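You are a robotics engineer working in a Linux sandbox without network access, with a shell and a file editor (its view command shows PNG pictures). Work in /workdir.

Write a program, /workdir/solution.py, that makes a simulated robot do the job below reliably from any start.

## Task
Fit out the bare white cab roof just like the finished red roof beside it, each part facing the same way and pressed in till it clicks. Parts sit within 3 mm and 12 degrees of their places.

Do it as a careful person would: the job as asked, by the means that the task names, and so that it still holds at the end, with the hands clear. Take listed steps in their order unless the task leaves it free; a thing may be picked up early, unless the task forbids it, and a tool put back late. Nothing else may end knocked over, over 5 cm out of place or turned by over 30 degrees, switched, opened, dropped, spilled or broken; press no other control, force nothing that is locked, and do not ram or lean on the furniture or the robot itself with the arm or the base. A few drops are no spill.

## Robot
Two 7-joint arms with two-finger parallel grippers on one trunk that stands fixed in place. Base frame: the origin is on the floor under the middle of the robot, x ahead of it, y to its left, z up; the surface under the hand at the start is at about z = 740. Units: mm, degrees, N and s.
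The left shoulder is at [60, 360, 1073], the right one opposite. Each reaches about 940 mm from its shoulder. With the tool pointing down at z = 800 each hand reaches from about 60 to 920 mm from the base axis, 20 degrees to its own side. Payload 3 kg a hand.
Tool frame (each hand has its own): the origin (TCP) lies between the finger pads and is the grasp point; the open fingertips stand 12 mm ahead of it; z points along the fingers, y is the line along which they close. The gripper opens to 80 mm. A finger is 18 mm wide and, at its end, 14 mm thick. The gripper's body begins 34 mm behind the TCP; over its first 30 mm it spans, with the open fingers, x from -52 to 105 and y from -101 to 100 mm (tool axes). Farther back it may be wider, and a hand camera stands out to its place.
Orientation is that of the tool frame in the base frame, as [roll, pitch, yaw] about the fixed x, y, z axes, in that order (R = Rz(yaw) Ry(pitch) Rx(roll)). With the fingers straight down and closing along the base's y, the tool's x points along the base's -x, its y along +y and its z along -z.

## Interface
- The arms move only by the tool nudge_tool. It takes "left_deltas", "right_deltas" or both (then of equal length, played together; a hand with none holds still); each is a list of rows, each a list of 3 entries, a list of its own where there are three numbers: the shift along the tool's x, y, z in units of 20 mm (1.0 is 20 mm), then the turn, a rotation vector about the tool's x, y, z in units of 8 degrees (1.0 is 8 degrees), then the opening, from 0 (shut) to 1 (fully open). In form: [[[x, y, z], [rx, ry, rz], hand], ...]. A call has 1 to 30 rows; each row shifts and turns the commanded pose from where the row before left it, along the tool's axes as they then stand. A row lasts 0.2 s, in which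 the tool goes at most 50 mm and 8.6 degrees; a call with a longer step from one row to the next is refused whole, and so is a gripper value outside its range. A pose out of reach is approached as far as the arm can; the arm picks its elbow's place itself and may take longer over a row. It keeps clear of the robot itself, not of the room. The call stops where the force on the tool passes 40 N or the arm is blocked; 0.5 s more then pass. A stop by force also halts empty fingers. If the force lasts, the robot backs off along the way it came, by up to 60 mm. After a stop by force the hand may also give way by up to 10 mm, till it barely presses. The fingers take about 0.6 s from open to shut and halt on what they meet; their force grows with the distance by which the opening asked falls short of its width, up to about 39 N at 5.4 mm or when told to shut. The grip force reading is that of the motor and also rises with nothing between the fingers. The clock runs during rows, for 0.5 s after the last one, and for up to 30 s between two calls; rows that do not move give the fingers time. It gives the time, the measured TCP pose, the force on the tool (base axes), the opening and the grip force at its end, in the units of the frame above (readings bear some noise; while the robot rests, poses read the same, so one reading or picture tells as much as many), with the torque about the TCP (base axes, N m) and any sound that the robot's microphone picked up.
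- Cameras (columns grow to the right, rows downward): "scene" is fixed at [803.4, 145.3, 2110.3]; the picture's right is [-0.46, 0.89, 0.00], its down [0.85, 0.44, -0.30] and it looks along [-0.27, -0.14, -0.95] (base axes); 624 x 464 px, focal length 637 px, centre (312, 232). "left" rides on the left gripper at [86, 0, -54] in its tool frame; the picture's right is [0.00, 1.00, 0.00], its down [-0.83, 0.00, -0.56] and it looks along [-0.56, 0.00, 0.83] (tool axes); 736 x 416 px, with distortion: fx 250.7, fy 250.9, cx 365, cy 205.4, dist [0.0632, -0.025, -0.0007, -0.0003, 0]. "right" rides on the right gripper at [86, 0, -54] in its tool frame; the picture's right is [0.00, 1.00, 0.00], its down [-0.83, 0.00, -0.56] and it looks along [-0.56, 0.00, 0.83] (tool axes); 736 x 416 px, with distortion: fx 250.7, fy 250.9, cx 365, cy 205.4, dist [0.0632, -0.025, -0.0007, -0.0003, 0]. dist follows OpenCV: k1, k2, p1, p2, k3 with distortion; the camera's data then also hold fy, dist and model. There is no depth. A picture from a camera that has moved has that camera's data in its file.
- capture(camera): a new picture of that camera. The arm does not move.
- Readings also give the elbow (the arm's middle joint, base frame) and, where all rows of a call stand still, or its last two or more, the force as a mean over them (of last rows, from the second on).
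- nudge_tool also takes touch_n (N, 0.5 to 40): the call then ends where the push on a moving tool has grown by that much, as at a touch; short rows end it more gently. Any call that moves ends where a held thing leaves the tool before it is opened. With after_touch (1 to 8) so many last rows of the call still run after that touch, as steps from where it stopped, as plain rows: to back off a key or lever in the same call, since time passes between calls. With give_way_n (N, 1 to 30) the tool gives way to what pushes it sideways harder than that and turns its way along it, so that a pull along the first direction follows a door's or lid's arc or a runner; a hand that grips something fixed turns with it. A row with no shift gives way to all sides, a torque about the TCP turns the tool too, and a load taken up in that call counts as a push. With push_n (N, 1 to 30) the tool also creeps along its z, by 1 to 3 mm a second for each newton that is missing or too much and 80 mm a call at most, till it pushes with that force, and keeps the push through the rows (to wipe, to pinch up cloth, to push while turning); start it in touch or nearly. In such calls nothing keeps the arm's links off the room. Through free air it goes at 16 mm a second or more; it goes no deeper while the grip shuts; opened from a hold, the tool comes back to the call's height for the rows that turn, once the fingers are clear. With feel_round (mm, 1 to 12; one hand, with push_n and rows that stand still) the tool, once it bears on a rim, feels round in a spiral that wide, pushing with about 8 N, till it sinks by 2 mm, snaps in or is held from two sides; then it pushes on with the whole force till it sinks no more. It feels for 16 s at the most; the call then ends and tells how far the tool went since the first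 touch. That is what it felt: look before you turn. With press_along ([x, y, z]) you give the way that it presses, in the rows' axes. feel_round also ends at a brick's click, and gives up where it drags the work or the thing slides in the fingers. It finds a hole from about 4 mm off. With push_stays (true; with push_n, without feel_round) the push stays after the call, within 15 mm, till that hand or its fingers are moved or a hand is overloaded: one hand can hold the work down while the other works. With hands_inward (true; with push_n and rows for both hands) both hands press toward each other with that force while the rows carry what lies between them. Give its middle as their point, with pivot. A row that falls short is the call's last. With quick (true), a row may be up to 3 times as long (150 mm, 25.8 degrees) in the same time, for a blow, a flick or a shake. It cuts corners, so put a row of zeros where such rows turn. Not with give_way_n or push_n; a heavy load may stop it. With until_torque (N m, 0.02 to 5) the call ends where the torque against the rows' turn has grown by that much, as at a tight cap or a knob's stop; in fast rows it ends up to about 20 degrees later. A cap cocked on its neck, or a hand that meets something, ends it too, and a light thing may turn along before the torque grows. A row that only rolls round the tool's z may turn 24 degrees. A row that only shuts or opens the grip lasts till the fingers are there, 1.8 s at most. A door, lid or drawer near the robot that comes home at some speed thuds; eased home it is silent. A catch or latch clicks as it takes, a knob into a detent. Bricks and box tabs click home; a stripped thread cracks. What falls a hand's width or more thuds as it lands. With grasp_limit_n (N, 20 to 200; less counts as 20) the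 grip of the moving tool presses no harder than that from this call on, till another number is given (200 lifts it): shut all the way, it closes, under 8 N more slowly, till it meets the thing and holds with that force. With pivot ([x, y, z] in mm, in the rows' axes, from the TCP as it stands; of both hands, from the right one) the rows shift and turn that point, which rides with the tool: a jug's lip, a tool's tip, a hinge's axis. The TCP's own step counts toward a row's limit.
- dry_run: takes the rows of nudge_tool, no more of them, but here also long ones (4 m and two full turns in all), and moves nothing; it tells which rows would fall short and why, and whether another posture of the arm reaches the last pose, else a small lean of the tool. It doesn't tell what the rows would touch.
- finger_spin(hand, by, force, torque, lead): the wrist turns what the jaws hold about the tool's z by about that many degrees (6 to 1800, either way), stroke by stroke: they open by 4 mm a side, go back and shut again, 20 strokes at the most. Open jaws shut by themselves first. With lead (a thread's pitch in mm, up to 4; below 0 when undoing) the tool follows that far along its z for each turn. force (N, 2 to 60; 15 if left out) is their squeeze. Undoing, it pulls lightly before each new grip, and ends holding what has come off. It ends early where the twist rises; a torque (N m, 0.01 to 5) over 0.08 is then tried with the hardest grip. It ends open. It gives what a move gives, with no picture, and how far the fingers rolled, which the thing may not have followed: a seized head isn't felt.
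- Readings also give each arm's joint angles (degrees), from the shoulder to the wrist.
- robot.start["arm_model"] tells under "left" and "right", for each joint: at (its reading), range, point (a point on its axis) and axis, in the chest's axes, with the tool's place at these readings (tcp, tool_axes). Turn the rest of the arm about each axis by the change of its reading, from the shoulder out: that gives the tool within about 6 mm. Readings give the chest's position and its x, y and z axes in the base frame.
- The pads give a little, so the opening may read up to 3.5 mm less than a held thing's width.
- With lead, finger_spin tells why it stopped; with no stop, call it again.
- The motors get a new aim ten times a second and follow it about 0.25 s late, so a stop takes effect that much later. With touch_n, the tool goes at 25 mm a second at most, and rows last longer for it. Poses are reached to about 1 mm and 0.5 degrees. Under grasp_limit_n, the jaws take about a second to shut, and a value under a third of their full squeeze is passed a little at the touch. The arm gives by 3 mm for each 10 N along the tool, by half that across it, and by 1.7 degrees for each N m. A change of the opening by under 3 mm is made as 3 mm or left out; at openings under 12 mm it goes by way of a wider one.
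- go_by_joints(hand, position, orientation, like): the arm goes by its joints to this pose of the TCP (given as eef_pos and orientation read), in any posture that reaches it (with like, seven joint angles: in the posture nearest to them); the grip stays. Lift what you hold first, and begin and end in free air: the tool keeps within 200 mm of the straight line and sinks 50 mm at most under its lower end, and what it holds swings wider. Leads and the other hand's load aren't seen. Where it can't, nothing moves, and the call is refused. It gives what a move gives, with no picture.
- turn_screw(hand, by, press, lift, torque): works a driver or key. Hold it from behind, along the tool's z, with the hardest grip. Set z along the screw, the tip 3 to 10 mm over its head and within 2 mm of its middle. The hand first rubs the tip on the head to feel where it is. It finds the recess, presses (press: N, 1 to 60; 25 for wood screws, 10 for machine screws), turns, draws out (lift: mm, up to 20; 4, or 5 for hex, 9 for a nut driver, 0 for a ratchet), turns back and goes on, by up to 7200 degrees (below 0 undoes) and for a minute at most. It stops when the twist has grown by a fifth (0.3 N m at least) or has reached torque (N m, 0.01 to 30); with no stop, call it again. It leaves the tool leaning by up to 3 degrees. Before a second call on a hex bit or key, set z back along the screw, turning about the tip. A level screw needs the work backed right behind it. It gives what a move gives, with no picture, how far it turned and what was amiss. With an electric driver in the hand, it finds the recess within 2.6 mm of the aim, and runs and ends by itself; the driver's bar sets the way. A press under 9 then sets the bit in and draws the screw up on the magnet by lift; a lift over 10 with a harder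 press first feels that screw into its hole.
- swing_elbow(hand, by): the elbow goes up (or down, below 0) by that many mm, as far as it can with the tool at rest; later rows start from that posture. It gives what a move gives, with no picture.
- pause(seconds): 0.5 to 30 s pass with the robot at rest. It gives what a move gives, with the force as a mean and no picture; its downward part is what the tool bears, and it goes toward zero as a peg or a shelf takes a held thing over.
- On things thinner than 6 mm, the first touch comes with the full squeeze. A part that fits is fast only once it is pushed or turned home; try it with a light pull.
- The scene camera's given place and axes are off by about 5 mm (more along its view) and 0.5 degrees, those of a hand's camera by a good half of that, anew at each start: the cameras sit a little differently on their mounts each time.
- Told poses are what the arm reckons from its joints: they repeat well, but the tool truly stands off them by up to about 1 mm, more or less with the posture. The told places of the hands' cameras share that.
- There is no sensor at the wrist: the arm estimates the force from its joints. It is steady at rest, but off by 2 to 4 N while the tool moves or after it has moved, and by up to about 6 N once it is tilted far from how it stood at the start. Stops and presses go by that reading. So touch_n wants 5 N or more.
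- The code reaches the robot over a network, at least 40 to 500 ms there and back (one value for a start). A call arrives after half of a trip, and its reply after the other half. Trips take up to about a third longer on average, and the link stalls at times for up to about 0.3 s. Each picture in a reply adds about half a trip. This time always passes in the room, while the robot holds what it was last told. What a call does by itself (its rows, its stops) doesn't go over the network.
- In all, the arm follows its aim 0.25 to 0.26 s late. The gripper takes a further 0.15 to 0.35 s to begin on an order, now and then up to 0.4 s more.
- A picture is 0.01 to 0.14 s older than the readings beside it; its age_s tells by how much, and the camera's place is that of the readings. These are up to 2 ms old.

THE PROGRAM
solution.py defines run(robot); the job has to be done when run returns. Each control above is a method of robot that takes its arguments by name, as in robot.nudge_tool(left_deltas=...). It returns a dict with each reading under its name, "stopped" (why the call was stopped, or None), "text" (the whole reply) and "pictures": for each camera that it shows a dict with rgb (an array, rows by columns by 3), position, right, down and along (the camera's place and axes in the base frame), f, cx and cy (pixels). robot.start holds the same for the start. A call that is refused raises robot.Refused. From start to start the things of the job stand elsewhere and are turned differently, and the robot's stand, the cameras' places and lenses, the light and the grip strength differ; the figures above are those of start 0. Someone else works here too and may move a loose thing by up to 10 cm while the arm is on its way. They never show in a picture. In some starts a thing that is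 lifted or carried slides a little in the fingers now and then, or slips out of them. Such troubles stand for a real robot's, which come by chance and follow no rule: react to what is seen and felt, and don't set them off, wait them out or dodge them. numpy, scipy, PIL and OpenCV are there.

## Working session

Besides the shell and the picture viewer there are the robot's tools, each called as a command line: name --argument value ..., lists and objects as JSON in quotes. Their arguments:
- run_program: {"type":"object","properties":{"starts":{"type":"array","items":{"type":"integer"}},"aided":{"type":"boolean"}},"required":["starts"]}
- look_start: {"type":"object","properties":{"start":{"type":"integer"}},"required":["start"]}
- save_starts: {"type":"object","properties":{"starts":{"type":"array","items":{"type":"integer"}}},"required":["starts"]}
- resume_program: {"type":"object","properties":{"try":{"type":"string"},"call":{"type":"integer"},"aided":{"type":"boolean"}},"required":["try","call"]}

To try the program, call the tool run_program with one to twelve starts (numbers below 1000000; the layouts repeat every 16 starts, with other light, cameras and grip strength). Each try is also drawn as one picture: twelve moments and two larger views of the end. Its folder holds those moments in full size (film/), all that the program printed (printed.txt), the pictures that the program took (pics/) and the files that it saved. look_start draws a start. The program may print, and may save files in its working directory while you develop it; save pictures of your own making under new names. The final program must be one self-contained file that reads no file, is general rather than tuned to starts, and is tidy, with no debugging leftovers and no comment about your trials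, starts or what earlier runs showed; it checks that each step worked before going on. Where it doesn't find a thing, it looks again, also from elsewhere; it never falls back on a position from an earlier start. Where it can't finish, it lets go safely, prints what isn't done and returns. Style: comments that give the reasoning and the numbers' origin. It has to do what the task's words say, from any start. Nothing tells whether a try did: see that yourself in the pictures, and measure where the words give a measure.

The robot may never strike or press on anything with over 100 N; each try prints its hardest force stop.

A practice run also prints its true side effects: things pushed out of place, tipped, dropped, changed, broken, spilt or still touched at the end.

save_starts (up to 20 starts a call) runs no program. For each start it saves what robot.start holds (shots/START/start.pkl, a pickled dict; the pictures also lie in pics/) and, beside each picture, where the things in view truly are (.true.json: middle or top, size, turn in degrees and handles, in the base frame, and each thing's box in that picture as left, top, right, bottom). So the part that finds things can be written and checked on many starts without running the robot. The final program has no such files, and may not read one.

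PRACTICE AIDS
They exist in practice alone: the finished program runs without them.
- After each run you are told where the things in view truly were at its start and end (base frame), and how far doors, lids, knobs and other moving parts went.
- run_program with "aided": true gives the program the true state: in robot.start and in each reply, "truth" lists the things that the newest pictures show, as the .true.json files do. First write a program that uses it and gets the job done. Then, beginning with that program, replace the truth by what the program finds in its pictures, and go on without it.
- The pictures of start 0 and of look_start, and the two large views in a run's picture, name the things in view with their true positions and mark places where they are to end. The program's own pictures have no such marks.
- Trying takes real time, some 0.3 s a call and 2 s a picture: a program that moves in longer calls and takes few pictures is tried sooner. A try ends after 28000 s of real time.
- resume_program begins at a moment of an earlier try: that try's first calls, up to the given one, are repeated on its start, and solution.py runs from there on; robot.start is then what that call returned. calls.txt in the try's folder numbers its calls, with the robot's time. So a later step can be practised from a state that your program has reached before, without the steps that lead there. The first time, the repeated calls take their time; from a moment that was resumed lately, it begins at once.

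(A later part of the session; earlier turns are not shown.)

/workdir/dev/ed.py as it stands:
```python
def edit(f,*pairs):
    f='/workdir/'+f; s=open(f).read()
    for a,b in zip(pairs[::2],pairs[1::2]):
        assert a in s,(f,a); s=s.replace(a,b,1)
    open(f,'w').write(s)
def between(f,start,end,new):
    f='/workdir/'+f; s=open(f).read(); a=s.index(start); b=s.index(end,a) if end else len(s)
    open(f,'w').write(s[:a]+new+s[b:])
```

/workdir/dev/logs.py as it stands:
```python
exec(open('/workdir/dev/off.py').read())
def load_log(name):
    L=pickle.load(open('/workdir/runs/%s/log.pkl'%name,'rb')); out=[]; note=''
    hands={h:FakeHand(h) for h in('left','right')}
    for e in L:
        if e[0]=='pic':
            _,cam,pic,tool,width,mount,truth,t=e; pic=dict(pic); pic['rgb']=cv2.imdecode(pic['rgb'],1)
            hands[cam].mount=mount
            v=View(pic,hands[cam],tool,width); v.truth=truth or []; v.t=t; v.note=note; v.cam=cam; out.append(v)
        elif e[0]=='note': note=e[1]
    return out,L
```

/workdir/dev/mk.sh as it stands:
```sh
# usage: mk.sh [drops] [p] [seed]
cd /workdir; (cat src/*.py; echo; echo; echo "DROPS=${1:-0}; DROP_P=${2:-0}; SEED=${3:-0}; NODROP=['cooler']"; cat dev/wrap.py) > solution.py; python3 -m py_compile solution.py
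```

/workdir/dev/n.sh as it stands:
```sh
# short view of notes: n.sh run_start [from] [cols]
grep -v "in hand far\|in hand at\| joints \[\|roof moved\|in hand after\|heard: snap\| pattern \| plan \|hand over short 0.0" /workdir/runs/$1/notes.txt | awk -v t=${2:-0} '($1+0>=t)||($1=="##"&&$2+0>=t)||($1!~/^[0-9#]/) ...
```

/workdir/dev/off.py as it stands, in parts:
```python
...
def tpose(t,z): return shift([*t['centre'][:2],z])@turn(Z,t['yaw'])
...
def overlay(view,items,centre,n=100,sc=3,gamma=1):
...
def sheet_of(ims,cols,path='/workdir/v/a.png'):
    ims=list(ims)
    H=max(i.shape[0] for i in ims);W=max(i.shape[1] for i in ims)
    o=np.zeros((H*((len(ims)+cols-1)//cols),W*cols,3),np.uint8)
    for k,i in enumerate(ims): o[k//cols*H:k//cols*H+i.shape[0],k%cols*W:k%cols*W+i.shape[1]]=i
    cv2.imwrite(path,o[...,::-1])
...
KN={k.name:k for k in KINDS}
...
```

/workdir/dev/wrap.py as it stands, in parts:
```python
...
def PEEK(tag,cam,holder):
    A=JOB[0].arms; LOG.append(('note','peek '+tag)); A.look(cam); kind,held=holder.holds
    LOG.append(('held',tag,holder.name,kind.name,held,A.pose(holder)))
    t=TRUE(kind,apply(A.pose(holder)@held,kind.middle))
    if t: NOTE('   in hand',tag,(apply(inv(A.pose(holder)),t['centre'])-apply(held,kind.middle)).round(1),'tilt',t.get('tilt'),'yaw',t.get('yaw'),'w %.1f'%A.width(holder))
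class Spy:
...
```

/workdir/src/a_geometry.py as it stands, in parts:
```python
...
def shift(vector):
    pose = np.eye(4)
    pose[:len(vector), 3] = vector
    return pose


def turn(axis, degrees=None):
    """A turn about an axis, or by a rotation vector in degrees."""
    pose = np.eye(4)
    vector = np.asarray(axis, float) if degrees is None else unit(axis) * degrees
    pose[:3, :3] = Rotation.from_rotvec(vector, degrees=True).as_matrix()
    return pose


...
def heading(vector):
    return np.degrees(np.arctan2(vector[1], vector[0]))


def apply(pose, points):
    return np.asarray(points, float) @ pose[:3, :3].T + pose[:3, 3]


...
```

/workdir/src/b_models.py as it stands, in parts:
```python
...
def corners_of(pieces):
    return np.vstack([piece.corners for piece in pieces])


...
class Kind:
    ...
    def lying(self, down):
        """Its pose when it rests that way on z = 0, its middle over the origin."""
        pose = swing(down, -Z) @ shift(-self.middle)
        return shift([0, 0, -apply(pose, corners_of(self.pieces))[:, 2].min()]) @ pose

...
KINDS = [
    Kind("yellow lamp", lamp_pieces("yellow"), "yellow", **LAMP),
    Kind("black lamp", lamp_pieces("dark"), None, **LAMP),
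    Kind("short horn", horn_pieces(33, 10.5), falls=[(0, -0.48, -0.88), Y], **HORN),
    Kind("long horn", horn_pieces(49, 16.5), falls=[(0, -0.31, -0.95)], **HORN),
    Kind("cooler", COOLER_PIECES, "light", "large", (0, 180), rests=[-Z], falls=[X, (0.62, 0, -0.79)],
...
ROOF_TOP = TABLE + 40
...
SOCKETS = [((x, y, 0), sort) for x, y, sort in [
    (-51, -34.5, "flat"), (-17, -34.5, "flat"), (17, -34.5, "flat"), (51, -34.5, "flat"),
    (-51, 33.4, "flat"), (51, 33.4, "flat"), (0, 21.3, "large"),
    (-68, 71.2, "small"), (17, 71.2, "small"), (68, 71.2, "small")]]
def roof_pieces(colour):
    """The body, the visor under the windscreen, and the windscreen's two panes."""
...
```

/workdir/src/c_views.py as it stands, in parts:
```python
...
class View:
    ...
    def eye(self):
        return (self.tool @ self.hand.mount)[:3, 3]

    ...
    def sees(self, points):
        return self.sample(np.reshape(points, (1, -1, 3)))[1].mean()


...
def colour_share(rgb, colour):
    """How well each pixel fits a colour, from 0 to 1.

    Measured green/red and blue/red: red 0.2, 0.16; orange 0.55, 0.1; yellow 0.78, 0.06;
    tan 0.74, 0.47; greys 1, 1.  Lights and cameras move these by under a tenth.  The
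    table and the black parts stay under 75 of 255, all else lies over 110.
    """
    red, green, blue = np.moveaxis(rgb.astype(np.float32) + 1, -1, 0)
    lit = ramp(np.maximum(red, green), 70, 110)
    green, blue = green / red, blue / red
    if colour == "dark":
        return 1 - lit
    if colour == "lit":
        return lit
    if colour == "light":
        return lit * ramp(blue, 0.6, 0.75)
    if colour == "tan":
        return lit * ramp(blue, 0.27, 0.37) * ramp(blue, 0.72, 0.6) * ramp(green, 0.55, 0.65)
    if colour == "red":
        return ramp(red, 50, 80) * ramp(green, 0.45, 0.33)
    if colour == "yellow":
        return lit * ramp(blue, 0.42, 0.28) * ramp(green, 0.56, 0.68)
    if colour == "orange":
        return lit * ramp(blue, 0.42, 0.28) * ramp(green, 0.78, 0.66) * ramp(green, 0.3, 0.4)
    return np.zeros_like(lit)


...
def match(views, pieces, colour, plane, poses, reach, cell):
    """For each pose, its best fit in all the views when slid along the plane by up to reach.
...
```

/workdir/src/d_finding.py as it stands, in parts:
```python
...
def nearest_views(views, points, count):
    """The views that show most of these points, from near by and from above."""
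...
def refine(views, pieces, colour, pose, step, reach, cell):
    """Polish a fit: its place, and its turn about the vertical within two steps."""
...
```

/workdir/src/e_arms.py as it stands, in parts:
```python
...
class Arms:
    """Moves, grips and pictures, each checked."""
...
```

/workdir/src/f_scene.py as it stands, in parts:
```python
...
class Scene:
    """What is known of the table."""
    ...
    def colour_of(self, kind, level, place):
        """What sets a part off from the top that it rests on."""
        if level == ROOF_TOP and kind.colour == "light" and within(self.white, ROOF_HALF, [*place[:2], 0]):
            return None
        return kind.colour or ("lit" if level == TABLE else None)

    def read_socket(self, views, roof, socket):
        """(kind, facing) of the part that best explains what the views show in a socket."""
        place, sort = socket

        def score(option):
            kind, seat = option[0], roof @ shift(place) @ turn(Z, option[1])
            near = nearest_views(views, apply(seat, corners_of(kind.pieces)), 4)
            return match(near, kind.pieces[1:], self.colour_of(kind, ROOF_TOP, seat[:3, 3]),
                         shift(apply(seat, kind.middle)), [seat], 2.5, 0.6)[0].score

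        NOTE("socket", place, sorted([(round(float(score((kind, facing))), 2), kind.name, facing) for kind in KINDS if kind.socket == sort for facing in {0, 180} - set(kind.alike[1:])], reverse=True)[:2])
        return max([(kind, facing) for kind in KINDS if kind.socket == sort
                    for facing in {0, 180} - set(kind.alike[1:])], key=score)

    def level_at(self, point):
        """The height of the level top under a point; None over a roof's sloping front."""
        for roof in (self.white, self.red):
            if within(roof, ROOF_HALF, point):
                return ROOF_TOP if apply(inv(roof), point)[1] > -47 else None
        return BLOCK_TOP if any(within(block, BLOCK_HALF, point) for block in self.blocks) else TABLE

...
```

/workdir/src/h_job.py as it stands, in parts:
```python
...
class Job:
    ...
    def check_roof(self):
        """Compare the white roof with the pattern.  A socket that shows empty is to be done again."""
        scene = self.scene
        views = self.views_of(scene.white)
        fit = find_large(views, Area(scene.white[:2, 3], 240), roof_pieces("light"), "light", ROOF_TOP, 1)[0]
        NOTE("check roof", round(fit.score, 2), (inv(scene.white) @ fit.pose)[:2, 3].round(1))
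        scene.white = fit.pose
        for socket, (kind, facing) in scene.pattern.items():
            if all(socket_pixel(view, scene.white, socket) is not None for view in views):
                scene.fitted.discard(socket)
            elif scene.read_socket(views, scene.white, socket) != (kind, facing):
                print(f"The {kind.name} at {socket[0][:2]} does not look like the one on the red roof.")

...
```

View /workdir/v/a.png

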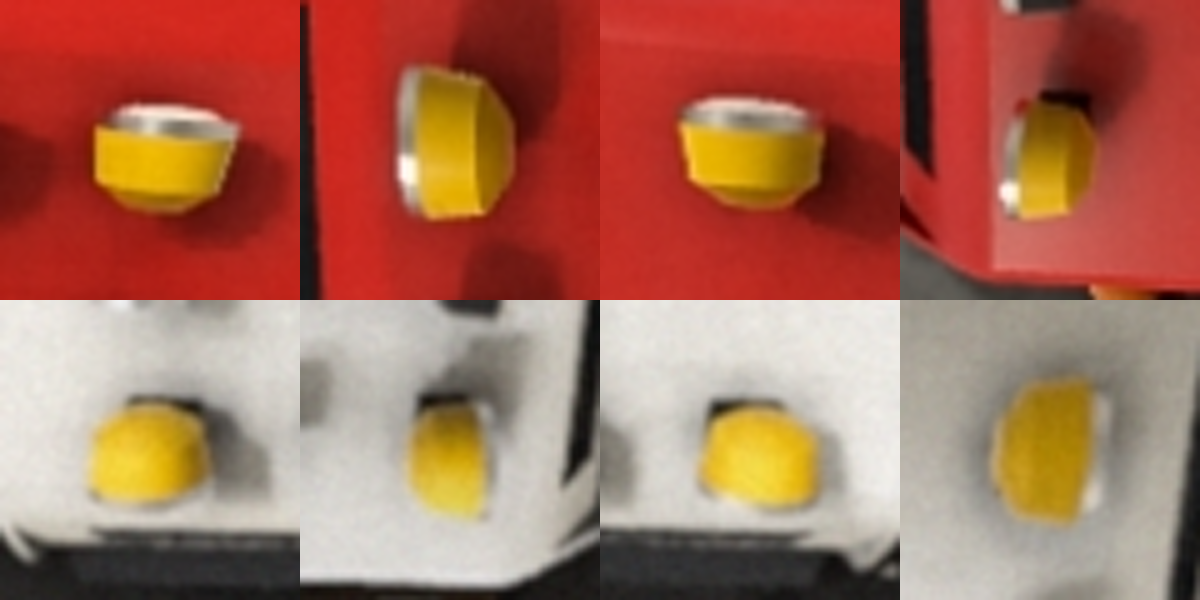

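```bash
cd /workdir; cat > /tmp/e.py <<'EOF'
exec(open('dev/ed.py').read())
between('src/f_scene.py','    def read_socket','    def level_at','''    def read_socket(self, views, roof, socket):
        """(kind, facing) of the part that best explains what the views show in a socket.

        A lamp's facing shows mainly in its chrome rim, which stands out on red alone.
        """
        place, sort = socket

        def score(option):
            kind, seat = option[0], roof @ shift(place) @ turn(Z, option[1])
            near = nearest_views(views, apply(seat, corners_of(kind.pieces)), 4)
            colours = [self.colour_of(kind, ROOF_TOP, seat[:3, 3])] + ["chrome"] * (roof is self.red)
            return sum(match(near, kind.pieces[1:], colour, shift(apply(seat, kind.middle)), [seat], 2.5, 0.6)[0].score
                       for colour in colours)

        NOTE("socket", place, sorted([(round(float(score((kind, facing))), 2), kind.name, facing) for kind in KINDS if kind.socket == sort for facing in {0, 180} - set(kind.alike[1:])], reverse=True)[:2])
        return max([(kind, facing) for kind in KINDS if kind.socket == sort
                    for facing in {0, 180} - set(kind.alike[1:])], key=score)

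''')
edit('src/c_views.py','if colour == "light":','if colour in ("light", "chrome"):')
edit('src/h_job.py','for socket, (kind, facing) in scene.pattern.items():\n            if all','for socket, (kind, _) in scene.pattern.items():\n            if all','socket) != (kind, facing):','socket)[0] is not kind:')
EOF
python3 /tmp/e.py; ls runs | tr '\n' ' '; cat > dev/p28.py <<'EOF'
exec(open('/workdir/dev/logs.py').read())
R=[]
def NOTE(*a): R.append(a[2])
for name in sys.argv[1:]:
    V,L=load_log(name)
    k=[i for i,e in enumerate(L) if e[0]=='note' and (' pattern ' in e[1] or ' socket (' in e[1])][0]
    n=sum(e[0]=='pic' for e in L[:k]); vs=V[:n]
    S=Scene(); S.views=vs[-22:-10]; S.white=shift([0,0,0])
    T=[t for v in vs for t in v.truth if t['name'].startswith('finished')][-1]
    S.red=refine(vs[-2:],roof_pieces('red'),'red',tpose(T,780),0.7,4,1.0).pose
    R.clear(); res=[S.read_socket(S.views+vs[-2:],S.red,s) for s in SOCKETS]
    print(name,' '.join('%s%d:%.2f'%(k.name[:2],f,r[0][0]-r[1][0] if r[1:] else 9) for (k,f),r in zip(res,R)),flush=True)
EOF
python3 dev/p28.py $(cd runs; ls -d 01[1235]_* )
```

```text
002_start0 003_start0 004_start1 004_start2 004_start4 005_start0 006_start0 007_start0 007_start1 007_start2 007_start3 007_start4 007_start5 007_start6 007_start7 008_start10 008_start11 008_start12 008_start13 008_start14 008_start15 008_start8 008_start9 009_start0 009_start1 009_start2 009_start3 010_start0 010_start12 010_start3 010_start9 011_start0 011_start12 011_start3 011_start9 012_start3 013_start1 013_start13 013_start4 013_start6 014_start1 015_start12 015_start15 015_start5 015_start8 011_start0 ye0:0.62 bl0:0.60 bl0:0.61 ye0:0.65 lo0:0.62 sh0:0.78 co0:9.00 be0:1.81 ae0:1.00 be0:1.73
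011_start12 ye0:0.57 bl0:0.45 bl0:0.64 ye0:0.72 lo0:0.61 sh0:0.77 co0:9.00 be0:2.02 ae0:0.88 be0:1.91
011_start3 ye0:0.55 bl0:0.67 bl0:0.74 ye0:0.62 lo0:0.61 sh0:0.86 co0:9.00 be0:1.94 ae0:1.05 be0:1.87
011_start9 ye0:0.75 bl0:0.77 bl0:0.70 ye0:0.92 lo0:0.69 sh0:0.76 co0:9.00 be0:2.17 ae0:0.94 be0:2.12Traceback (most recent call last):
  File "/workdir/dev/p28.py", line 5, in <module>
    V,L=load_log(name)
        ~~~~~~~~^^^^^^
  File "<string>", line 3, in load_log
FileNotFoundError: [Errno 2] No such file or directory: '/workdir/runs/012_start3/log.pkl'
```

```bash
cd /workdir; python3 dev/p28.py $(cd runs; ls -d 01[35]_* ); for s in 5 12 15; do echo == $s; bash dev/n.sh 015_start$s 0 120 | grep "press\|TROUBLE\|##\|follow\|stock\|hand over" | sed 's/ True.*//' ; done
```

```text
013_start1 ye0:0.58 bl0:0.70 bl0:0.58 ye0:0.67 lo0:0.53 sh0:0.84 co0:9.00 be0:2.01 ae0:0.95 be0:1.90
013_start13 ye0:0.63 bl0:0.52 bl0:0.59 ye0:0.69 lo0:0.70 sh0:0.81 co0:9.00 be0:2.13 ae0:0.89 be0:1.81
013_start4 ye0:0.61 bl0:0.52 bl0:0.55 ye0:0.62 lo0:0.61 sh0:0.80 co0:9.00 be0:2.07 ae0:1.22 be0:1.95
013_start6 ye0:0.58 bl0:0.74 bl0:0.75 ye0:0.61 lo0:0.57 sh0:1.03 co0:9.00 be0:1.88 ae0:0.97 be0:1.82
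015_start12 ye0:0.58 bl0:0.49 bl0:0.67 ye0:0.72 lo0:0.58 sh0:0.75 co0:9.00 be0:2.00 ae0:0.88 be0:1.96
015_start15 ye0:0.39 bl0:0.53 bl0:0.49 ye0:0.75 lo0:0.65 sh0:0.85 co0:9.00 be0:2.07 ae0:1.06 be0:2.26
015_start5 ye0:0.76 bl0:0.47 bl0:0.52 ye0:0.61 lo0:0.63 sh0:0.73 co0:9.00 be0:1.81 ae0:0.90 be0:1.82
015_start8 ye0:0.66 bl0:0.59 bl0:0.64 ye0:0.73 lo0:0.73 sh0:0.77 co0:9.00 be0:2.02 ae0:0.83 be0:1.92
== 5
 84 stock []
 170 press yellow lamp [0.6 0.7 4. ] [ 0.3 1.1 -3.5]
 284 press yellow lamp [-0.7 0.4 1.3] [-0.1 1.8 -3.7]
 396 press black lamp [0.5 0.8 4.4] [-1.3 0.2 -3.2]
 431 press cooler [-0. 0.6 0.2] [-0.1 0.8 -1.3]
 634 press beacon [0.2 0.7 3.1] [ 0.4 1.5 -2. ]
 748 press beacon [0.7 0.2 1.1] [ 0.2 1.2 -2. ]
 824 press short horn [ 0.7 -0.5 4.6] [ 1. 0.4 -1.9]
 942 press long horn [0.6 0.2 7.6] [ 1.6 1. -0.7]
 1052 press black lamp [-0.3 0.6 3.8] [-0.3 1.3 -3.2]
 1113 press aerial [ 0.2 -0.3 5.5] [-2.8 -2.7 2.6]
== 12
 80 stock [('short horn', [728.0, -127.0, 764.0], (0.17), ([ 0.6, 0.3, -2.5]))]
 226 press beacon [0.7 0.2 6.1] [-2.3 -1.8 0.3]
 293 press yellow lamp [0.8 1. 8.5] [-0.1 -0.1 1.6]
 359 press black lamp [0.8 0.3 7.2] [ 1.2 -0.6 1.4]
 420 press beacon [ 1. -0.1 2. ] [ 1.5 -0.4 -0.2]
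 468 press short horn [-0.4 0.4 6.1] [1.3 0.2 0.1]
 589 press yellow lamp [-0.1 0.2 5.9] [-2.7 -2. 0.2]
 655 press black lamp [ 0.5 -0.7 7.7] [ 0.9 -0.6 1.8]
 671 TROUBLE the long horn is not where it seemed to be
 693 stock [('long horn', [542.0, -288.0, 747.0], (0.38), ([-0.8, -1.7, 0. ]))]
 776 press long horn [-0.3 -0.1 2.1] [ 0.4 0.2 -0.9]
 818 press cooler [0.5 1.1 1.7] [0.4 0.6 0.6]
 854 press aerial [0.2 0.1 1.8] [1.5 1. 0.4]
== 15
 90 stock []
 191 press short horn [-0.4 0.2 6.8] [-1.8 -0.2 -0.2]
 280 press black lamp [-0.2 -0.4 7.4] [ 0.3 1.7 -0.3]
 351 press yellow lamp [ 0.3 -0.4 6.7] [ 0.6 -0.6 -0.5]
 480 press yellow lamp [0.6 0.7 7.8] [ 1.4 -1.6 1.2]
 555 press black lamp [-0.2 0. 7.9] [ 0.1 -2.6 0.2]
 697 press beacon [0. 0.1 0.8] [ 0.2 0.2 -0.7]
 840 press beacon [0.3 1.1 1.3] [ 0.5 1.2 -0.4]
 911 press long horn [-0. -0.5 4.5] [-0.7 0.3 -2. ]
 955 press cooler [0.2 0.1 2.1] [ 0.2 -0.1 0.8]
 993 press aerial [0.3 0.4 0.6] [ 0.8 1.4 -0.7]
```

```bash
cd /workdir
python3 - <<'EOF'
exec(open('/workdir/dev/ed.py').read())
edit('dev/wrap.py','''        A=JOB[0].arms
        for h in A.hands:
            key''','''        A=JOB[0].arms
        if A.reply['t']>TMAX: raise RuntimeError('dev time limit')
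        for h in A.hands:
            key''')
edit('dev/mk.sh','SEED=${3:-0};','SEED=${3:-0}; TMAX=${4:-9999};')
EOF
bash dev/mk.sh 2 0.05 1 1600; tail -3 dev/mk.sh
```

```text
# usage: mk.sh [drops] [p] [seed]
cd /workdir; (cat src/*.py; echo; echo; echo "DROPS=${1:-0}; DROP_P=${2:-0}; SEED=${3:-0}; TMAX=${4:-9999}; NODROP=['cooler']"; cat dev/wrap.py) > solution.py; python3 -m py_compile solution.py
```

run_program --starts '[23,26,27,18]' --aided true

```text
start 23: the program ran to its end; ended at 1600 s after 771 calls; force stops 0; side effects: none; picture: runs/016_start23/film.png
truly, at the start (base frame, mm): bare cab roof middle [598.0, 90.0, 760.0], turned -90.0 degrees; spot lamp middle [550.0, 322.0, 746.0], turned 78.0 degrees; spot lamp middle [505.0, 258.0, 746.0], turned -50.0 degrees; spot lamp middle [502.0, 362.0, 746.0], turned -8.0 degrees; spot lamp middle [618.0, 202.0, 746.0], turned -126.0 degrees; long air horn middle [478.0, 167.0, 747.0], turned -142.0 degrees; short air horn middle [559.0, -198.0, 747.0], turned -145.0 degrees; beacon middle [675.0, 236.0, 748.0], turned 170.0 degrees; beacon middle [462.0, 89.0, 748.0], turned 135.0 degrees; roof cooler middle [497.0, -58.0, 751.0], turned -167.0 degrees; aerial middle [671.0, -142.0, 793.0], turned -87.0 degrees; finished cab roof middle [615.0, 441.0, 799.0], turned -89.0 degrees; lamp block middle [595.0, 258.0, 749.0], turned -90.0 degrees; loading ramp middle [770.0, 377.0, 746.0], turned -90.0 degrees; horn block middle [630.0, -116.0, 749.0], turned -87.0 degrees; model skip middle [780.0, -295.0, 763.0], turned 0.0 degrees
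truly, at the end (base frame, mm): bare cab roof middle [597.0, 90.0, 760.0], turned -90.0 degrees; spot lamp middle [563.0, 39.0, 787.0], turned -90.0 degrees; spot lamp middle [563.0, 107.0, 787.0], turned -90.0 degrees; spot lamp middle [678.0, -59.0, 746.0], turned 115.0 degrees; spot lamp middle [563.0, 141.0, 787.0], turned -89.0 degrees; long air horn middle [613.0, 141.0, 785.0], turned -90.0 degrees; short air horn middle [621.0, 39.0, 785.0], turned -90.0 degrees; beacon middle [668.0, 158.0, 787.0], turned 59.0 degrees; beacon middle [669.0, 22.0, 787.0], turned -15.0 degrees; roof cooler middle [619.0, 90.0, 784.0], turned -89.0 degrees; aerial middle [669.0, 73.0, 815.0], turned -41.0 degrees; loading ramp middle [771.0, 377.0, 746.0], turned -90.0 degrees; finished cab roof middle [615.0, 441.0, 799.0], turned -89.0 degrees; white bracket blank middle [875.0, 450.0, 742.0], turned -90.0 degrees; red bracket blank middle [912.0, 378.0, 742.0], turned -66.0 degrees; plywood bracket blank middle [875.0, 305.0, 742.0], turned -103.0 degrees
the yellow lamp is not where it seemed to be
the black lamp slipped out of the right hand
the fingers did not close on the black lamp as they should
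the fingers did not close on the black lamp as they should
the fingers did not close on the black lamp as they should
the black lamp is not where it seemed to be
the fingers met something above the black lamp
the black lamp is not where it seemed to be
File "solution.py", line 1703, in nudge_tool
    if A.reply['t']>TMAX: raise RuntimeError('dev time limit')
                          ^^^^^^^^^^^^^^^^^^^^^^^^^^^^^^^^^^^^
RuntimeError: dev time limit

fitted 9 t 1600 cpu 511

start 26: the program ran to its end; ended at 1345 s after 565 calls; force stops 0; side effects: none; picture: runs/016_start26/film.png
truly, at the start (base frame, mm): bare cab roof middle [547.0, 90.0, 760.0], turned -90.0 degrees; spot lamp middle [440.0, 232.0, 746.0], turned 84.0 degrees; spot lamp middle [440.0, 10.0, 746.0], turned 120.0 degrees; spot lamp middle [645.0, 207.0, 746.0], turned -171.0 degrees; spot lamp middle [401.0, -63.0, 746.0], turned 132.0 degrees; long air horn middle [559.0, -165.0, 747.0], turned -107.0 degrees; short air horn middle [443.0, -168.0, 747.0], turned -49.0 degrees; beacon middle [650.0, 270.0, 748.0], turned 132.0 degrees; beacon middle [624.0, 274.0, 748.0], turned 171.0 degrees; roof cooler middle [597.0, -238.0, 751.0], turned 164.0 degrees; aerial middle [568.0, -111.0, 793.0], turned -92.0 degrees; lamp block middle [545.0, 259.0, 749.0], turned -90.0 degrees; finished cab roof middle [541.0, 423.0, 799.0], turned -85.0 degrees; horn block middle [529.0, -80.0, 749.0], turned -92.0 degrees; model skip middle [730.0, -295.0, 763.0], turned 0.0 degrees; loading ramp middle [720.0, 377.0, 746.0], turned -90.0 degrees
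truly, at the end (base frame, mm): bare cab roof middle [544.0, 90.0, 760.0], turned -90.0 degrees; spot lamp middle [510.0, 39.0, 787.0], turned -90.0 degrees; spot lamp middle [510.0, 107.0, 787.0], turned -91.0 degrees; spot lamp middle [510.0, 73.0, 787.0], turned -90.0 degrees; spot lamp middle [510.0, 141.0, 787.0], turned -90.0 degrees; long air horn middle [560.0, 142.0, 785.0], turned -90.0 degrees; short air horn middle [568.0, 39.0, 785.0], turned -90.0 degrees; beacon middle [616.0, 158.0, 787.0], turned 60.0 degrees; beacon middle [616.0, 22.0, 787.0], turned -74.0 degrees; roof cooler middle [566.0, 90.0, 784.0], turned -90.0 degrees; aerial middle [616.0, 73.0, 815.0], turned -87.0 degrees; finished cab roof middle [541.0, 423.0, 799.0], turned -85.0 degrees; lamp block middle [545.0, 259.0, 749.0], turned -90.0 degrees; spare wheel middle [720.0, -545.0, 751.0], turned -90.0 degrees; loading ramp middle [720.0, 377.0, 746.0], turned -90.0 degrees; near cab door middle [425.0, -845.0, 899.0], turned to 0.0 degrees (shut 0.0, open 80.0)
truly, parts that move: near cab door turns from 0 (shut) to 80 (open) degrees: 0 at the start, 0 to 0 on the way, 0 at the end
the fingers did not close on the beacon as they should
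the short horn slipped out of the left hand
the aerial slipped out of the right hand
All parts have clicked in.
fitted 10 t 1345 cpu 242

start 27: the program ran to its end; ended at 923 s after 457 calls; force stops 0; side effects: none; picture: runs/016_start27/film.png
truly, at the start (base frame, mm): bare cab roof middle [570.0, 60.0, 760.0], turned 0.0 degrees; spot lamp middle [666.0, 194.0, 746.0], turned 40.0 degrees; spot lamp middle [503.0, 288.0, 746.0], turned 27.0 degrees; spot lamp middle [598.0, 195.0, 746.0], turned 163.0 degrees; spot lamp middle [697.0, 285.0, 746.0], turned 175.0 degrees; long air horn middle [536.0, -168.0, 747.0], turned 156.0 degrees; short air horn middle [609.0, -148.0, 747.0], turned 115.0 degrees; beacon middle [478.0, 253.0, 748.0], turned -178.0 degrees; beacon middle [557.0, 213.0, 748.0], turned -86.0 degrees; roof cooler middle [646.0, -225.0, 751.0], turned -63.0 degrees; aerial middle [635.0, -115.0, 793.0], turned -90.0 degrees; horn block middle [595.0, -87.0, 749.0], turned -90.0 degrees; finished cab roof middle [621.0, 440.0, 799.0], turned -90.0 degrees; model skip middle [780.0, -295.0, 763.0], turned 0.0 degrees; lamp block middle [596.0, 274.0, 749.0], turned -89.0 degrees; yellow duster middle [873.0, -144.0, 740.0], its own corners [[773.0, -40.0, 741.0], [767.0, -238.0, 741.0], [966.0, -244.0, 742.0], [972.0, -47.0, 741.0]], 100% lying open
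truly, at the end (base frame, mm): bare cab roof middle [569.0, 60.0, 760.0], turned 0.0 degrees; spot lamp middle [518.0, 26.0, 787.0], turned 1.0 degrees; spot lamp middle [586.0, 26.0, 787.0], turned 0.0 degrees; spot lamp middle [552.0, 26.0, 787.0], turned 0.0 degrees; spot lamp middle [620.0, 26.0, 787.0], turned 0.0 degrees; long air horn middle [518.0, 76.0, 785.0], turned 0.0 degrees; short air horn middle [620.0, 84.0, 785.0], turned 0.0 degrees; beacon middle [637.0, 131.0, 787.0], turned -136.0 degrees; beacon middle [501.0, 132.0, 787.0], turned 164.0 degrees; roof cooler middle [569.0, 81.0, 784.0], turned 0.0 degrees; aerial middle [586.0, 131.0, 815.0], turned -91.0 degrees; finished cab roof middle [621.0, 440.0, 799.0], turned -90.0 degrees; lamp block middle [596.0, 274.0, 749.0], turned -89.0 degrees; near cab door middle [475.0, -845.0, 899.0], turned to 0.0 degrees (shut 0.0, open 80.0); spare wheel middle [770.0, -545.0, 751.0], turned -90.0 degrees; loading ramp middle [770.0, 377.0, 746.0], turned -90.0 degrees
truly, parts that move: near cab door turns from 0 (shut) to 80 (open) degrees: 0 at the start, 0 to 0 on the way, 0 at the end
All parts have clicked in.
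fitted 10 t 923 cpu 79

start 18: the program ran to its end; ended at 1204 s after 604 calls; force stops 0; side effects: none; picture: runs/016_start18/film.png
truly, at the start (base frame, mm): bare cab roof middle [648.0, 90.0, 760.0], turned -90.0 degrees; spot lamp middle [649.0, 201.0, 746.0], turned 38.0 degrees; spot lamp middle [512.0, 203.0, 746.0], turned -173.0 degrees; spot lamp middle [749.0, 197.0, 746.0], turned -1.0 degrees; spot lamp middle [745.0, 252.0, 746.0], turned -16.0 degrees; long air horn middle [628.0, -202.0, 747.0], turned 105.0 degrees; short air horn middle [688.0, -124.0, 747.0], turned 172.0 degrees; beacon middle [521.0, 343.0, 748.0], turned 130.0 degrees; beacon middle [512.0, 8.0, 748.0], turned -156.0 degrees; roof cooler middle [742.0, -52.0, 751.0], turned 150.0 degrees; aerial middle [641.0, -98.0, 793.0], turned -86.0 degrees; lamp block middle [645.0, 258.0, 749.0], turned -90.0 degrees; horn block middle [600.0, -72.0, 749.0], turned -86.0 degrees; finished cab roof middle [648.0, 428.0, 799.0], turned -87.0 degrees; model skip middle [830.0, -295.0, 763.0], turned 0.0 degrees; loading ramp middle [820.0, 377.0, 746.0], turned -90.0 degrees
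truly, at the end (base frame, mm): bare cab roof middle [646.0, 91.0, 760.0], turned -90.0 degrees; spot lamp middle [612.0, 40.0, 787.0], turned -90.0 degrees; spot lamp middle [612.0, 108.0, 787.0], turned -90.0 degrees; spot lamp middle [612.0, 74.0, 787.0], turned -90.0 degrees; spot lamp middle [612.0, 142.0, 787.0], turned -89.0 degrees; long air horn middle [662.0, 142.0, 785.0], turned -90.0 degrees; short air horn middle [670.0, 40.0, 785.0], turned -90.0 degrees; beacon middle [717.0, 159.0, 787.0], turned -120.0 degrees; beacon middle [718.0, 23.0, 787.0], turned 0.0 degrees; roof cooler middle [668.0, 91.0, 784.0], turned 90.0 degrees; aerial middle [718.0, 74.0, 815.0], turned -74.0 degrees; finished cab roof middle [648.0, 428.0, 799.0], turned -87.0 degrees; lamp block middle [648.0, 263.0, 749.0], turned -88.0 degrees; near cab door middle [525.0, -845.0, 899.0], turned to 0.0 degrees (shut 0.0, open 80.0)
truly, parts that move: near cab door turns from 0 (shut) to 80 (open) degrees: 0 at the start, 0 to 0 on the way, 0 at the end
the beacon slipped out of the left hand
the fingers did not close on the beacon as they should
the beacon slipped out of the left hand
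All parts have clicked in.
fitted 10 t 1204 cpu 207
```

```bash
cd /workdir; grep -n "INJECT" runs/016_*/notes.txt | cut -c1-120; bash dev/n.sh 016_start23 0 190 | grep -v "socket (\|in hand hover" | awk '/INJECT/{f=1} f' | head -70
```

```text
runs/016_start18/notes.txt:44:  323 INJECT DROP beacon left [691. 260. 894.]
runs/016_start18/notes.txt:67:  555 INJECT DROP beacon left [519. 341. 896.]
runs/016_start23/notes.txt:118:  927 INJECT DROP black lamp right [ 584. -102.  897.]
runs/016_start26/notes.txt:111:  946 INJECT DROP short horn left [546.  17. 974.]
runs/016_start26/notes.txt:137: 1175 INJECT DROP aerial right [ 569. -110.  938.]
 927 INJECT DROP black lamp right [ 584. -102. 897.]
 934 TROUBLE the black lamp slipped out of the right hand
 951 stock [('black lamp', [669.0, -59.0, 746.0], (0.31), ([11.5, 1.1, 0.4]))]
 993 inspect black lamp 2 0.37 [669. -59. 746.] [1.5 3.9 0. ] down [-0. 0.98 -0.21] err [10. -2.8 0.4]
 1003 pick black lamp left short 0.0 width 0.0/7.0 room 2.1
 1006 TROUBLE the fingers did not close on the black lamp as they should
 1023 stock [('black lamp', [679.0, -58.0, 746.0], (0.2), ([ 0.6, -0.1, 0.4]))]
 1064 inspect black lamp 2 0.36 [679. -58. 746.] [-8.8 2.9 0. ] down [-0. 0.98 -0.21] err [ 9.4 -3. 0.4]
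 1079 pick black lamp left short 0.0 width 0.0/12.9 room 2.5
 1082 TROUBLE the fingers did not close on the black lamp as they should
 1103 stock [('black lamp', [426.0, 76.0, 747.0], (0.33), ([136.8, 30.4, 39.5]))]
 1142 inspect short horn 2 0.48 [ 559. -200. 747.] [-0. 1.7 0. ] down [-1. -0. -0.] err [-0.1 -0. 0. ]
 1154 pick short horn right short 0.0 width 3.3/4.0 room 4.0
 1203 press short horn [0.1 0.1 7.4] [0.6 0.5 0.8] False w 12.4
 1214 press short horn [-0.2 -0.5 6.1] [ 0.4 -0.1 -0.4] True w 12.4
 1230 inspect black lamp 2 0.2 [426. 76. 747.] [11.8 17.9 7.5] down [-0. -0. -1.] err [125. 13.5 32. ]
 1245 pick black lamp right short 0.0 width 0.0/13.0 room 4.0
 1248 TROUBLE the fingers did not close on the black lamp as they should
 1268 stock [('black lamp', [671.0, 240.0, 755.0], (0.15), ([-107.9, -99.2, 32. ]))]
 1310 inspect black lamp 2 0.11 [671. 240. 755.] [-1.4 -0. -7.5] down [ 0.98 0.15 -0.15] err [-106.6 -99.2 39.5]
 1310 TROUBLE the black lamp is not where it seemed to be
 1334 stock [('black lamp', [724.0, 391.0, 746.0], (0.14), ([-161.4, -249.7, 40.5]))]
 1373 inspect aerial 2 0.42 [ 672. -142. 793.] [-0.1 -0.1 0. ] down [-0. -0. -1.] err [-0.5 -0.5 0. ]
 1384 pick aerial right short 0.0 width 1.5/2.4 room 4.0
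 1396 press aerial [ 0.3 -0.3 2. ] [ 1.4 1. -1.1] True w 1.5
 1422 inspect black lamp 2 0.18 [724. 391. 746.] [ 2.5 13.2 8.5] down [-0. -0. -1.] err [-163.9 -262.9 32. ]
 1448 pick black lamp left short 7.7 width 24.0/18.1 room 0.1
 1450 TROUBLE the fingers met something above the black lamp
 1470 stock [('black lamp', [459.0, -71.0, 746.0], (0.17), ([103.5, 109.9, 40.5]))]
 1511 inspect black lamp 2 0.1 [459. -71. 746.] [-1.9 5.6 1. ] down [-0.98 0.15 -0.15] err [105.4 104.3 39.5]
 1511 TROUBLE the black lamp is not where it seemed to be
 1536 stock [('black lamp', [724.0, 449.0, 746.0], (0.14), ([-161.2, -307.5, 40.5]))]
 1577 inspect black lamp 2 0.18 [724. 449. 746.] [3.3 2.4 8.5] down [-0. -0. -1.] err [-164.5 -309.9 32. ]
Traceback (most recent call last):
 File "solution.py", line 1723, in run
 try: _run(Spy(robot))
 ~~~~^^^^^^^^^^^^
 File "solution.py", line 1664, in run
 Job(robot).work()
 ~~~~~~~~~~~~~~~^^
 File "solution.py", line 1651, in work
 self.fit_all()
 ~~~~~~~~~~~~^^
 File "solution.py", line 1633, in fit_all
 self.fit(*choice)
 ~~~~~~~~^^^^^^^^^
 File "solution.py", line 1584, in fit
 self.pick(part, plan)
 ~~~~~~~~~^^^^^^^^^^^^
 File "solution.py", line 1496, in pick
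 short = arms.creep(hand, grasp.tool)
 File "solution.py", line 882, in creep
 stopped = self.play(self.steps({hand: goal}, 4), touch_n=force)
 File "solution.py", line 821, in play
 self.call(self.robot.nudge_tool, **options,
 ~~~~~~~~~^^^^^^^^^^^^^^^^^^^^^^^^^^^^^^^^^^
 File "solution.py", line 812, in call
 self.reply = control(**arguments)
 ~~~~~~~^^^^^^^^^^^^^
 File "solution.py", line 1703, in nudge_tool
 if A.reply['t']>TMAX: raise RuntimeError('dev time limit')
 ^^^^^^^^^^^^^^^^^^^^^^^^^^^^^^^^^^^^
RuntimeError: dev time limit
```

```bash
cd /workdir; for s in 26 18; do echo == $s; bash dev/n.sh 016_start$s 0 190 | grep -v "socket (\|in hand hover" | grep -B2 -A4 "TROUBLE" | cut -c1-170; done
```

```text
== 26
 295 inspect beacon 2 0.66 [624. 274. 748.] [0. 0.2 0. ] down [ 1. -0. 0.1] err [-0.4 -0.2 0.2]
 316 pick beacon left short 0.0 width 0.0/30.4 room -0.6
 320 TROUBLE the fingers did not close on the beacon as they should
 351 stock [('beacon', [660.0, 309.0, 748.0], (0.52), ([-0.7, 0.2, 0.2]))]
 393 inspect beacon 2 0.62 [660. 309. 748.] [-0.4 0.2 0. ] down [ 1. -0. 0.1] err [-0.3 0.1 0.2]
 409 pick beacon left short 0.0 width 3.8/5.0 room 4.0
 459 press beacon [0.1 0.4 7.4] [-0.4 -2.7 1.4] True : w 12.6
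--
 928 pick short horn right short 0.0 width 3.1/4.0 room 4.0
 946 INJECT DROP short horn left [546. 17. 974.]
 950 TROUBLE the short horn slipped out of the left hand
 988 stock [('short horn', [583.0, 19.0, 787.0], (0.36), ([0.2, 0.9, 0. ]))]
 1032 inspect short horn 2 0.44 [583. 19. 787.] [ 1.1 -0.4 0. ] down [-1. -0. -0.] err [-0.9 1.3 0. ]
 1047 pick short horn left short 0.0 width 3.1/4.0 room 4.0
 1094 press short horn [-0.1 0.5 1.5] [ 0.7 0.9 -0.6] True w 12.2
--
 1173 pick aerial right short 0.0 width 1.4/2.4 room 4.0
 1175 INJECT DROP aerial right [ 569. -110. 938.]
 1180 TROUBLE the aerial slipped out of the right hand
 1212 stock [('aerial', [669.0, -55.0, 744.0], (0.63), ([-0.6, -1. , 1.7]))]
 1254 inspect aerial 2 0.59 [669. -55. 744.] [-0.6 -0.1 0. ] down [ 1. -0. 0.05] err [-0. -1. 1.7]
 1277 pick aerial right short 0.0 width 3.8/5.0 room 4.0
 1324 press aerial [ 0.1 -0.6 2.3] [ 0.9 -0.7 0.8] True w 1.4
== 18
 317 pick beacon left short 0.0 width 14.6/16.1 room 3.7
 323 INJECT DROP beacon left [691. 260. 894.]
 326 TROUBLE the beacon slipped out of the left hand
 348 stock [('beacon', [521.0, 344.0, 748.0], (0.73), ([-0.1, -0.7, 0.2])), ('beacon', [687.0, 259.0, 766.0], (0.48), ([1.1, 0.2, 0.2]))]
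 387 inspect beacon 2 0.68 [687. 259. 766.] [0.2 0.1 0. ] down [ 1. -0. 0.1] err [0.9 0.2 0.2]
 400 pick beacon left short 0.0 width 0.0/5.0 room 4.0
 403 TROUBLE the fingers did not close on the beacon as they should
 423 stock [('beacon', [522.0, 343.0, 748.0], (0.72), ([-0.5, -0.5, 0.2])), ('beacon', [635.0, 255.0, 766.0], (0.65), ([1.2, 0.5, 0.2]))]
 462 inspect beacon 2 0.7 [635. 255. 766.] [0.2 0.3 0. ] down [ 1. -0. 0.1] err [1. 0.3 0.2]
 477 pick beacon left short 0.0 width 3.9/5.0 room 4.0
 516 press beacon [0.4 0.3 2.7] [0.4 0.8 1.3] True w 12.7
--
 553 pick beacon left short 0.0 width 14.7/16.6 room 3.7
 555 INJECT DROP beacon left [519. 341. 896.]
 562 TROUBLE the beacon slipped out of the left hand
 580 stock [('beacon', [559.0, 341.0, 748.0], (0.54), ([0.6, 0.1, 0.2]))]
 620 inspect cooler 2 0.68 [742. -53. 752.] [-0.6 1.1 0. ] down [-0. -0. -1.] err [ 0.6 -0.4 -0.5]
 631 pick cooler right short 0.0 width 47.1/48.0 room 4.0
 642 press cooler [0.7 0.5 1.6] [0.4 0.8 0.5] True w 47.1
```

```bash
cd /workdir; cat dev/p25.py; cat > dev/p29.py <<'EOF'
exec(open('/workdir/dev/logs.py').read())
V,L=load_log('016_start23')
ims=[]
for v in V:
    if 985<v.t<1066 and v.sees(np.array([[679,-58,746.]]))>0 and norm(v.eye-[679,-58,746])<290:
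        T=[t for t in v.truth if 'lamp' in t['name'] and t['centre'][0]>660 and t['centre'][1]<0]
        print(v.t,v.cam,v.eye.round(),[(t['centre'],t['size'],t['yaw'],t['tilt']) for t in T])
        ims.append(overlay(v,[],[679,-58,746],100,3,0.6))
sheet_of(ims[:8],4)
EOF
python3 dev/p29.py
```

```text
__name__='x'; exec(open('/workdir/dev/p24.py').read())
import re
name=sys.argv[1]; V,first,SW,ts=sweeps(name); _,L=load_log(name)
for e in L:
    if e[0]=='note' and ' inspect ' in e[1] and 'lamp' in e[1]:
        m=re.match(r' *(\d+) inspect (\w+ \w+) (\d) (\S+) \[(.*?)\]',e[1]); t=float(m[1]); p=np.array(m[5].split(),float)
        if p[2]<750 and '-0. -1. -0.' in e[1]: continue
        k=max([i for i,u in enumerate(ts) if u<t],default=None)
        if k is None: continue
        S,T=scene_at(first,SW[k]); views=[v for v in V if v.t<=t+.6][-int(m[3]):]
        level=740 if p[2]<757 else 758 if p[2]<779 else 780; place=np.array([*p[:2],level]); out=''
        for kind in KINDS[:2]:
            t0=time.time(); f=fit_part(S.unhidden(views,level),kind,S.colour_of(kind,level,place),place,kind.placings(level==758,True),16,.5)
            c=apply(f.pose,kind.middle); tt=min(named(truths(views),'spot'),key=lambda u:norm(u['centre']-c),default=None)
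            out+=' | %s %.2f %s err %s'%(kind.name[:2],f.score,(-f.pose[2,:3]).round(1),tt and (tt['centre']-c).round(1))
        print(t,m[2][:2],m[4],p,out,'%.0fs'%(time.time()-t0),flush=True)
987.7 left [669.  -7. 872.] [([680.0, -58.0, 746.0], [18.0, 13.0, 30.0], 99.0, 90)]
993.0 left [615. -58. 873.] [([680.0, -58.0, 746.0], [18.0, 13.0, 30.0], 99.0, 90)]
1017.2 right [605.  36. 985.] [([680.0, -58.0, 746.0], [18.0, 13.0, 30.0], 99.0, 90)]
1018.7 right [624. -82. 985.] [([680.0, -58.0, 746.0], [18.0, 13.0, 30.0], 99.0, 90)]
1058.2 left [677.  -5. 872.] [([680.0, -58.0, 746.0], [18.0, 13.0, 30.0], 99.0, 90)]
1063.7 left [618. -52. 872.] [([680.0, -58.0, 746.0], [18.0, 13.0, 30.0], 99.0, 90)]
```

View /workdir/v/a.png

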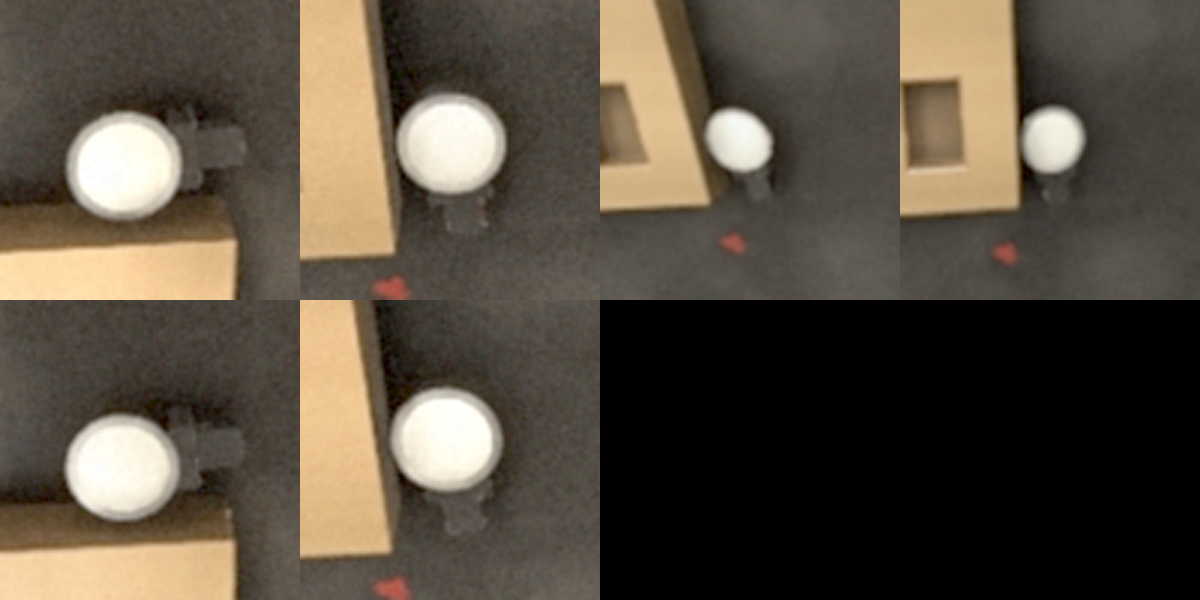

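```bash
cd /workdir; cat dev/p24.py | head -30; cat > dev/p30.py <<'EOF'
exec(open('/workdir/dev/logs.py').read())
import glob
for name in ['013_start1','013_start13','013_start4','016_start23','011_start0','011_start3','011_start9','011_start12']:
    V,L=load_log(name)
    print(name,sorted({(tuple(t['centre']),t['tilt'],tuple(t['size'])) for v in V for t in v.truth if 'spot' in t['name'] and t['centre'][2]<800 and not (t['centre'][2] in (746,764) and t['tilt']==90 and v.t<900) and not (t['centre'][2]==787 and t['tilt']<3)})[:8])
V,L=load_log('016_start23'); kind=KN['black lamp']
for t0,t1 in ((985,995),(1055,1066)):
  views=[v for v in V if t0<v.t<t1]
  for down in ((0,1,-.22),(0,1,0)):
    rest=kind.lying(down); lens=apply(rest,(0,0,13))
    P=[shift([674,-59,740])@turn(Z,y)@shift(-lens[:2])@rest for y in range(0,360,15)]
    f=match(views,kind.pieces,'lit',shift([674,-59,748]),P,4,.5)
    print(down,' '.join('%d:%.2f'%(heading(-p[:3,2]),x.score) for p,x in zip(P,f)))
EOF
python3 dev/p30.py
```

```text
# replay re-stock on logged sweeps: p24.py run t_stock fitted-from-truth
exec(open('/workdir/dev/logs.py').read())
PAT=[('yellow lamp',0),('black lamp',0),('black lamp',0),('yellow lamp',0),('long horn',0),('short horn',0),('cooler',0),('beacon',0),('aerial',0),('beacon',0)]
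def truths(V):
    out=[]
    for v in V:
        for t in v.truth:
            if not any(u['name']==t['name'] and norm(np.array(u['centre'])-t['centre'])<5 for u in out): out.append(t)
    return out
def sweeps(name):
    V,L=load_log(name); ts=[float(e[1].split()[0]) for e in L if e[0]=='note' and ' stock ' in e[1]]
    return V,V[2:14],[[v for v in V if v.t<=t+.6][-12:] for t in ts[1:]],ts[1:]
def scene_at(first,views):
    S=Scene(); S.views,S.first_views=views,first; T=truths(views)
    S.pattern={s:(KN[k],f) for s,(k,f) in zip(SOCKETS,PAT)}
    S.white=tpose(named(T,'bare')[0],780); S.red=tpose(named(T,'finished')[0],780)
    S.blocks=[tpose(t,758) for t in T if t['name'] in('lamp block','horn block')]
    S.fitted={s for s in SOCKETS if any(tname(S.pattern[s][0]) in t['name'] and t['tilt']<3 and apart(t['centre'],apply(S.seat(S.white,s),S.pattern[s][0].middle))<4 for t in T)}
    return S,T
if __name__=='__main__':
    name=sys.argv[1]; V,first,SW,ts=sweeps(name); print(ts)
    for a in sys.argv[2:]:
        t,kn=a.split(':'); k=int(np.argmin(abs(np.array(ts)-float(t)))); S,T=scene_at(first,SW[k]); kind=[q for q in KINDS if q.name.startswith(kn)][0]
        t0=time.time(); F=S.find_parts(Area(S.white[:2,3],(270,420)),[kind],True); F.sort(key=lambda p:-p.score)
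        print(ts[k],kind.name,'%.0fs'%(time.time()-t0),'truth',[(t['centre'],t['tilt']) for t in named(T,tname(kind)) if t['tilt']>3 or t['centre'][2]<780])
        for p in F[:4]: print('    ',p.middle.round(),'%.2f'%p.score,(-p.pose[2,:3]).round(1))
013_start1 [((169.0, -142.0, 53.0), 83, (18.0, 13.0, 30.0)), ((169.0, -141.0, 53.0), 83, (18.0, 13.0, 30.0)), ((169.0, -140.0, 53.0), 83, (18.0, 13.0, 30.0)), ((169.0, -139.0, 53.0), 83, (18.0, 13.0, 30.0)), ((169.0, -138.0, 53.0), 83, (18.0, 13.0, 30.0)), ((169.0, -137.0, 53.0), 83, (18.0, 13.0, 30.0)), ((169.0, -136.0, 53.0), 83, (18.0, 13.0, 30.0)), ((169.0, -135.0, 53.0), 83, (18.0, 13.0, 30.0))]
013_start13 [((411.0, 233.0, 746.0), 90, (18.0, 13.0, 30.0)), ((453.0, -137.0, 773.0), 0, (18.0, 13.0, 30.0)), ((462.0, -187.0, 747.0), 82, (18.0, 13.0, 30.0)), ((486.0, 10.0, 786.0), 90, (18.0, 13.0, 30.0)), ((486.0, 11.0, 786.0), 90, (18.0, 13.0, 30.0)), ((487.0, 10.0, 786.0), 90, (18.0, 13.0, 30.0)), ((487.0, 11.0, 786.0), 90, (18.0, 13.0, 30.0)), ((488.0, 10.0, 786.0), 90, (18.0, 13.0, 30.0))]
013_start4 []
016_start23 [((589.0, -120.0, 764.0), 90, (18.0, 13.0, 30.0)), ((631.0, -102.0, 764.0), 84, (18.0, 13.0, 30.0)), ((678.0, -59.0, 746.0), 89, (18.0, 13.0, 30.0)), ((680.0, -58.0, 746.0), 90, (18.0, 13.0, 30.0))]
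011_start0 []
011_start3 [((315.0, 251.0, 746.0), 90, (18.0, 13.0, 30.0))]
011_start9 []
011_start12 []
(0, 1, -0.22) -90:-0.05 -75:-0.03 -60:0.02 -45:0.16 -30:0.26 -14:0.32 0:0.30 14:0.28 29:0.32 44:0.32 60:0.34 74:0.36 90:0.36 105:0.40 120:0.39 135:0.40 149:0.38 165:0.38 180:0.38 -165:0.38 -149:0.35 -135:0.25 -120:0.11 -105:0.03
(0, 1, 0) -90:-0.16 -75:-0.12 -60:-0.06 -45:0.14 -30:0.32 -14:0.39 0:0.38 14:0.39 29:0.35 44:0.34 60:0.34 74:0.35 90:0.34 105:0.36 120:0.35 135:0.36 149:0.35 165:0.35 180:0.36 -165:0.37 -149:0.33 -135:0.19 -120:0.01 -105:-0.09
(0, 1, -0.22) -90:-0.04 -75:-0.03 -60:0.04 -45:0.17 -30:0.27 -14:0.33 0:0.30 14:0.30 29:0.32 44:0.35 60:0.37 74:0.37 90:0.37 105:0.39 120:0.40 135:0.40 149:0.38 165:0.37 180:0.36 -165:0.37 -149:0.33 -135:0.25 -120:0.12 -105:0.03
(0, 1, 0) -90:-0.13 -75:-0.10 -60:-0.02 -45:0.15 -30:0.32 -14:0.41 0:0.38 14:0.39 29:0.37 44:0.36 60:0.35 74:0.37 90:0.34 105:0.34 120:0.36 135:0.36 149:0.35 165:0.35 180:0.37 -165:0.36 -149:0.32 -135:0.22 -120:0.03 -105:-0.09
```

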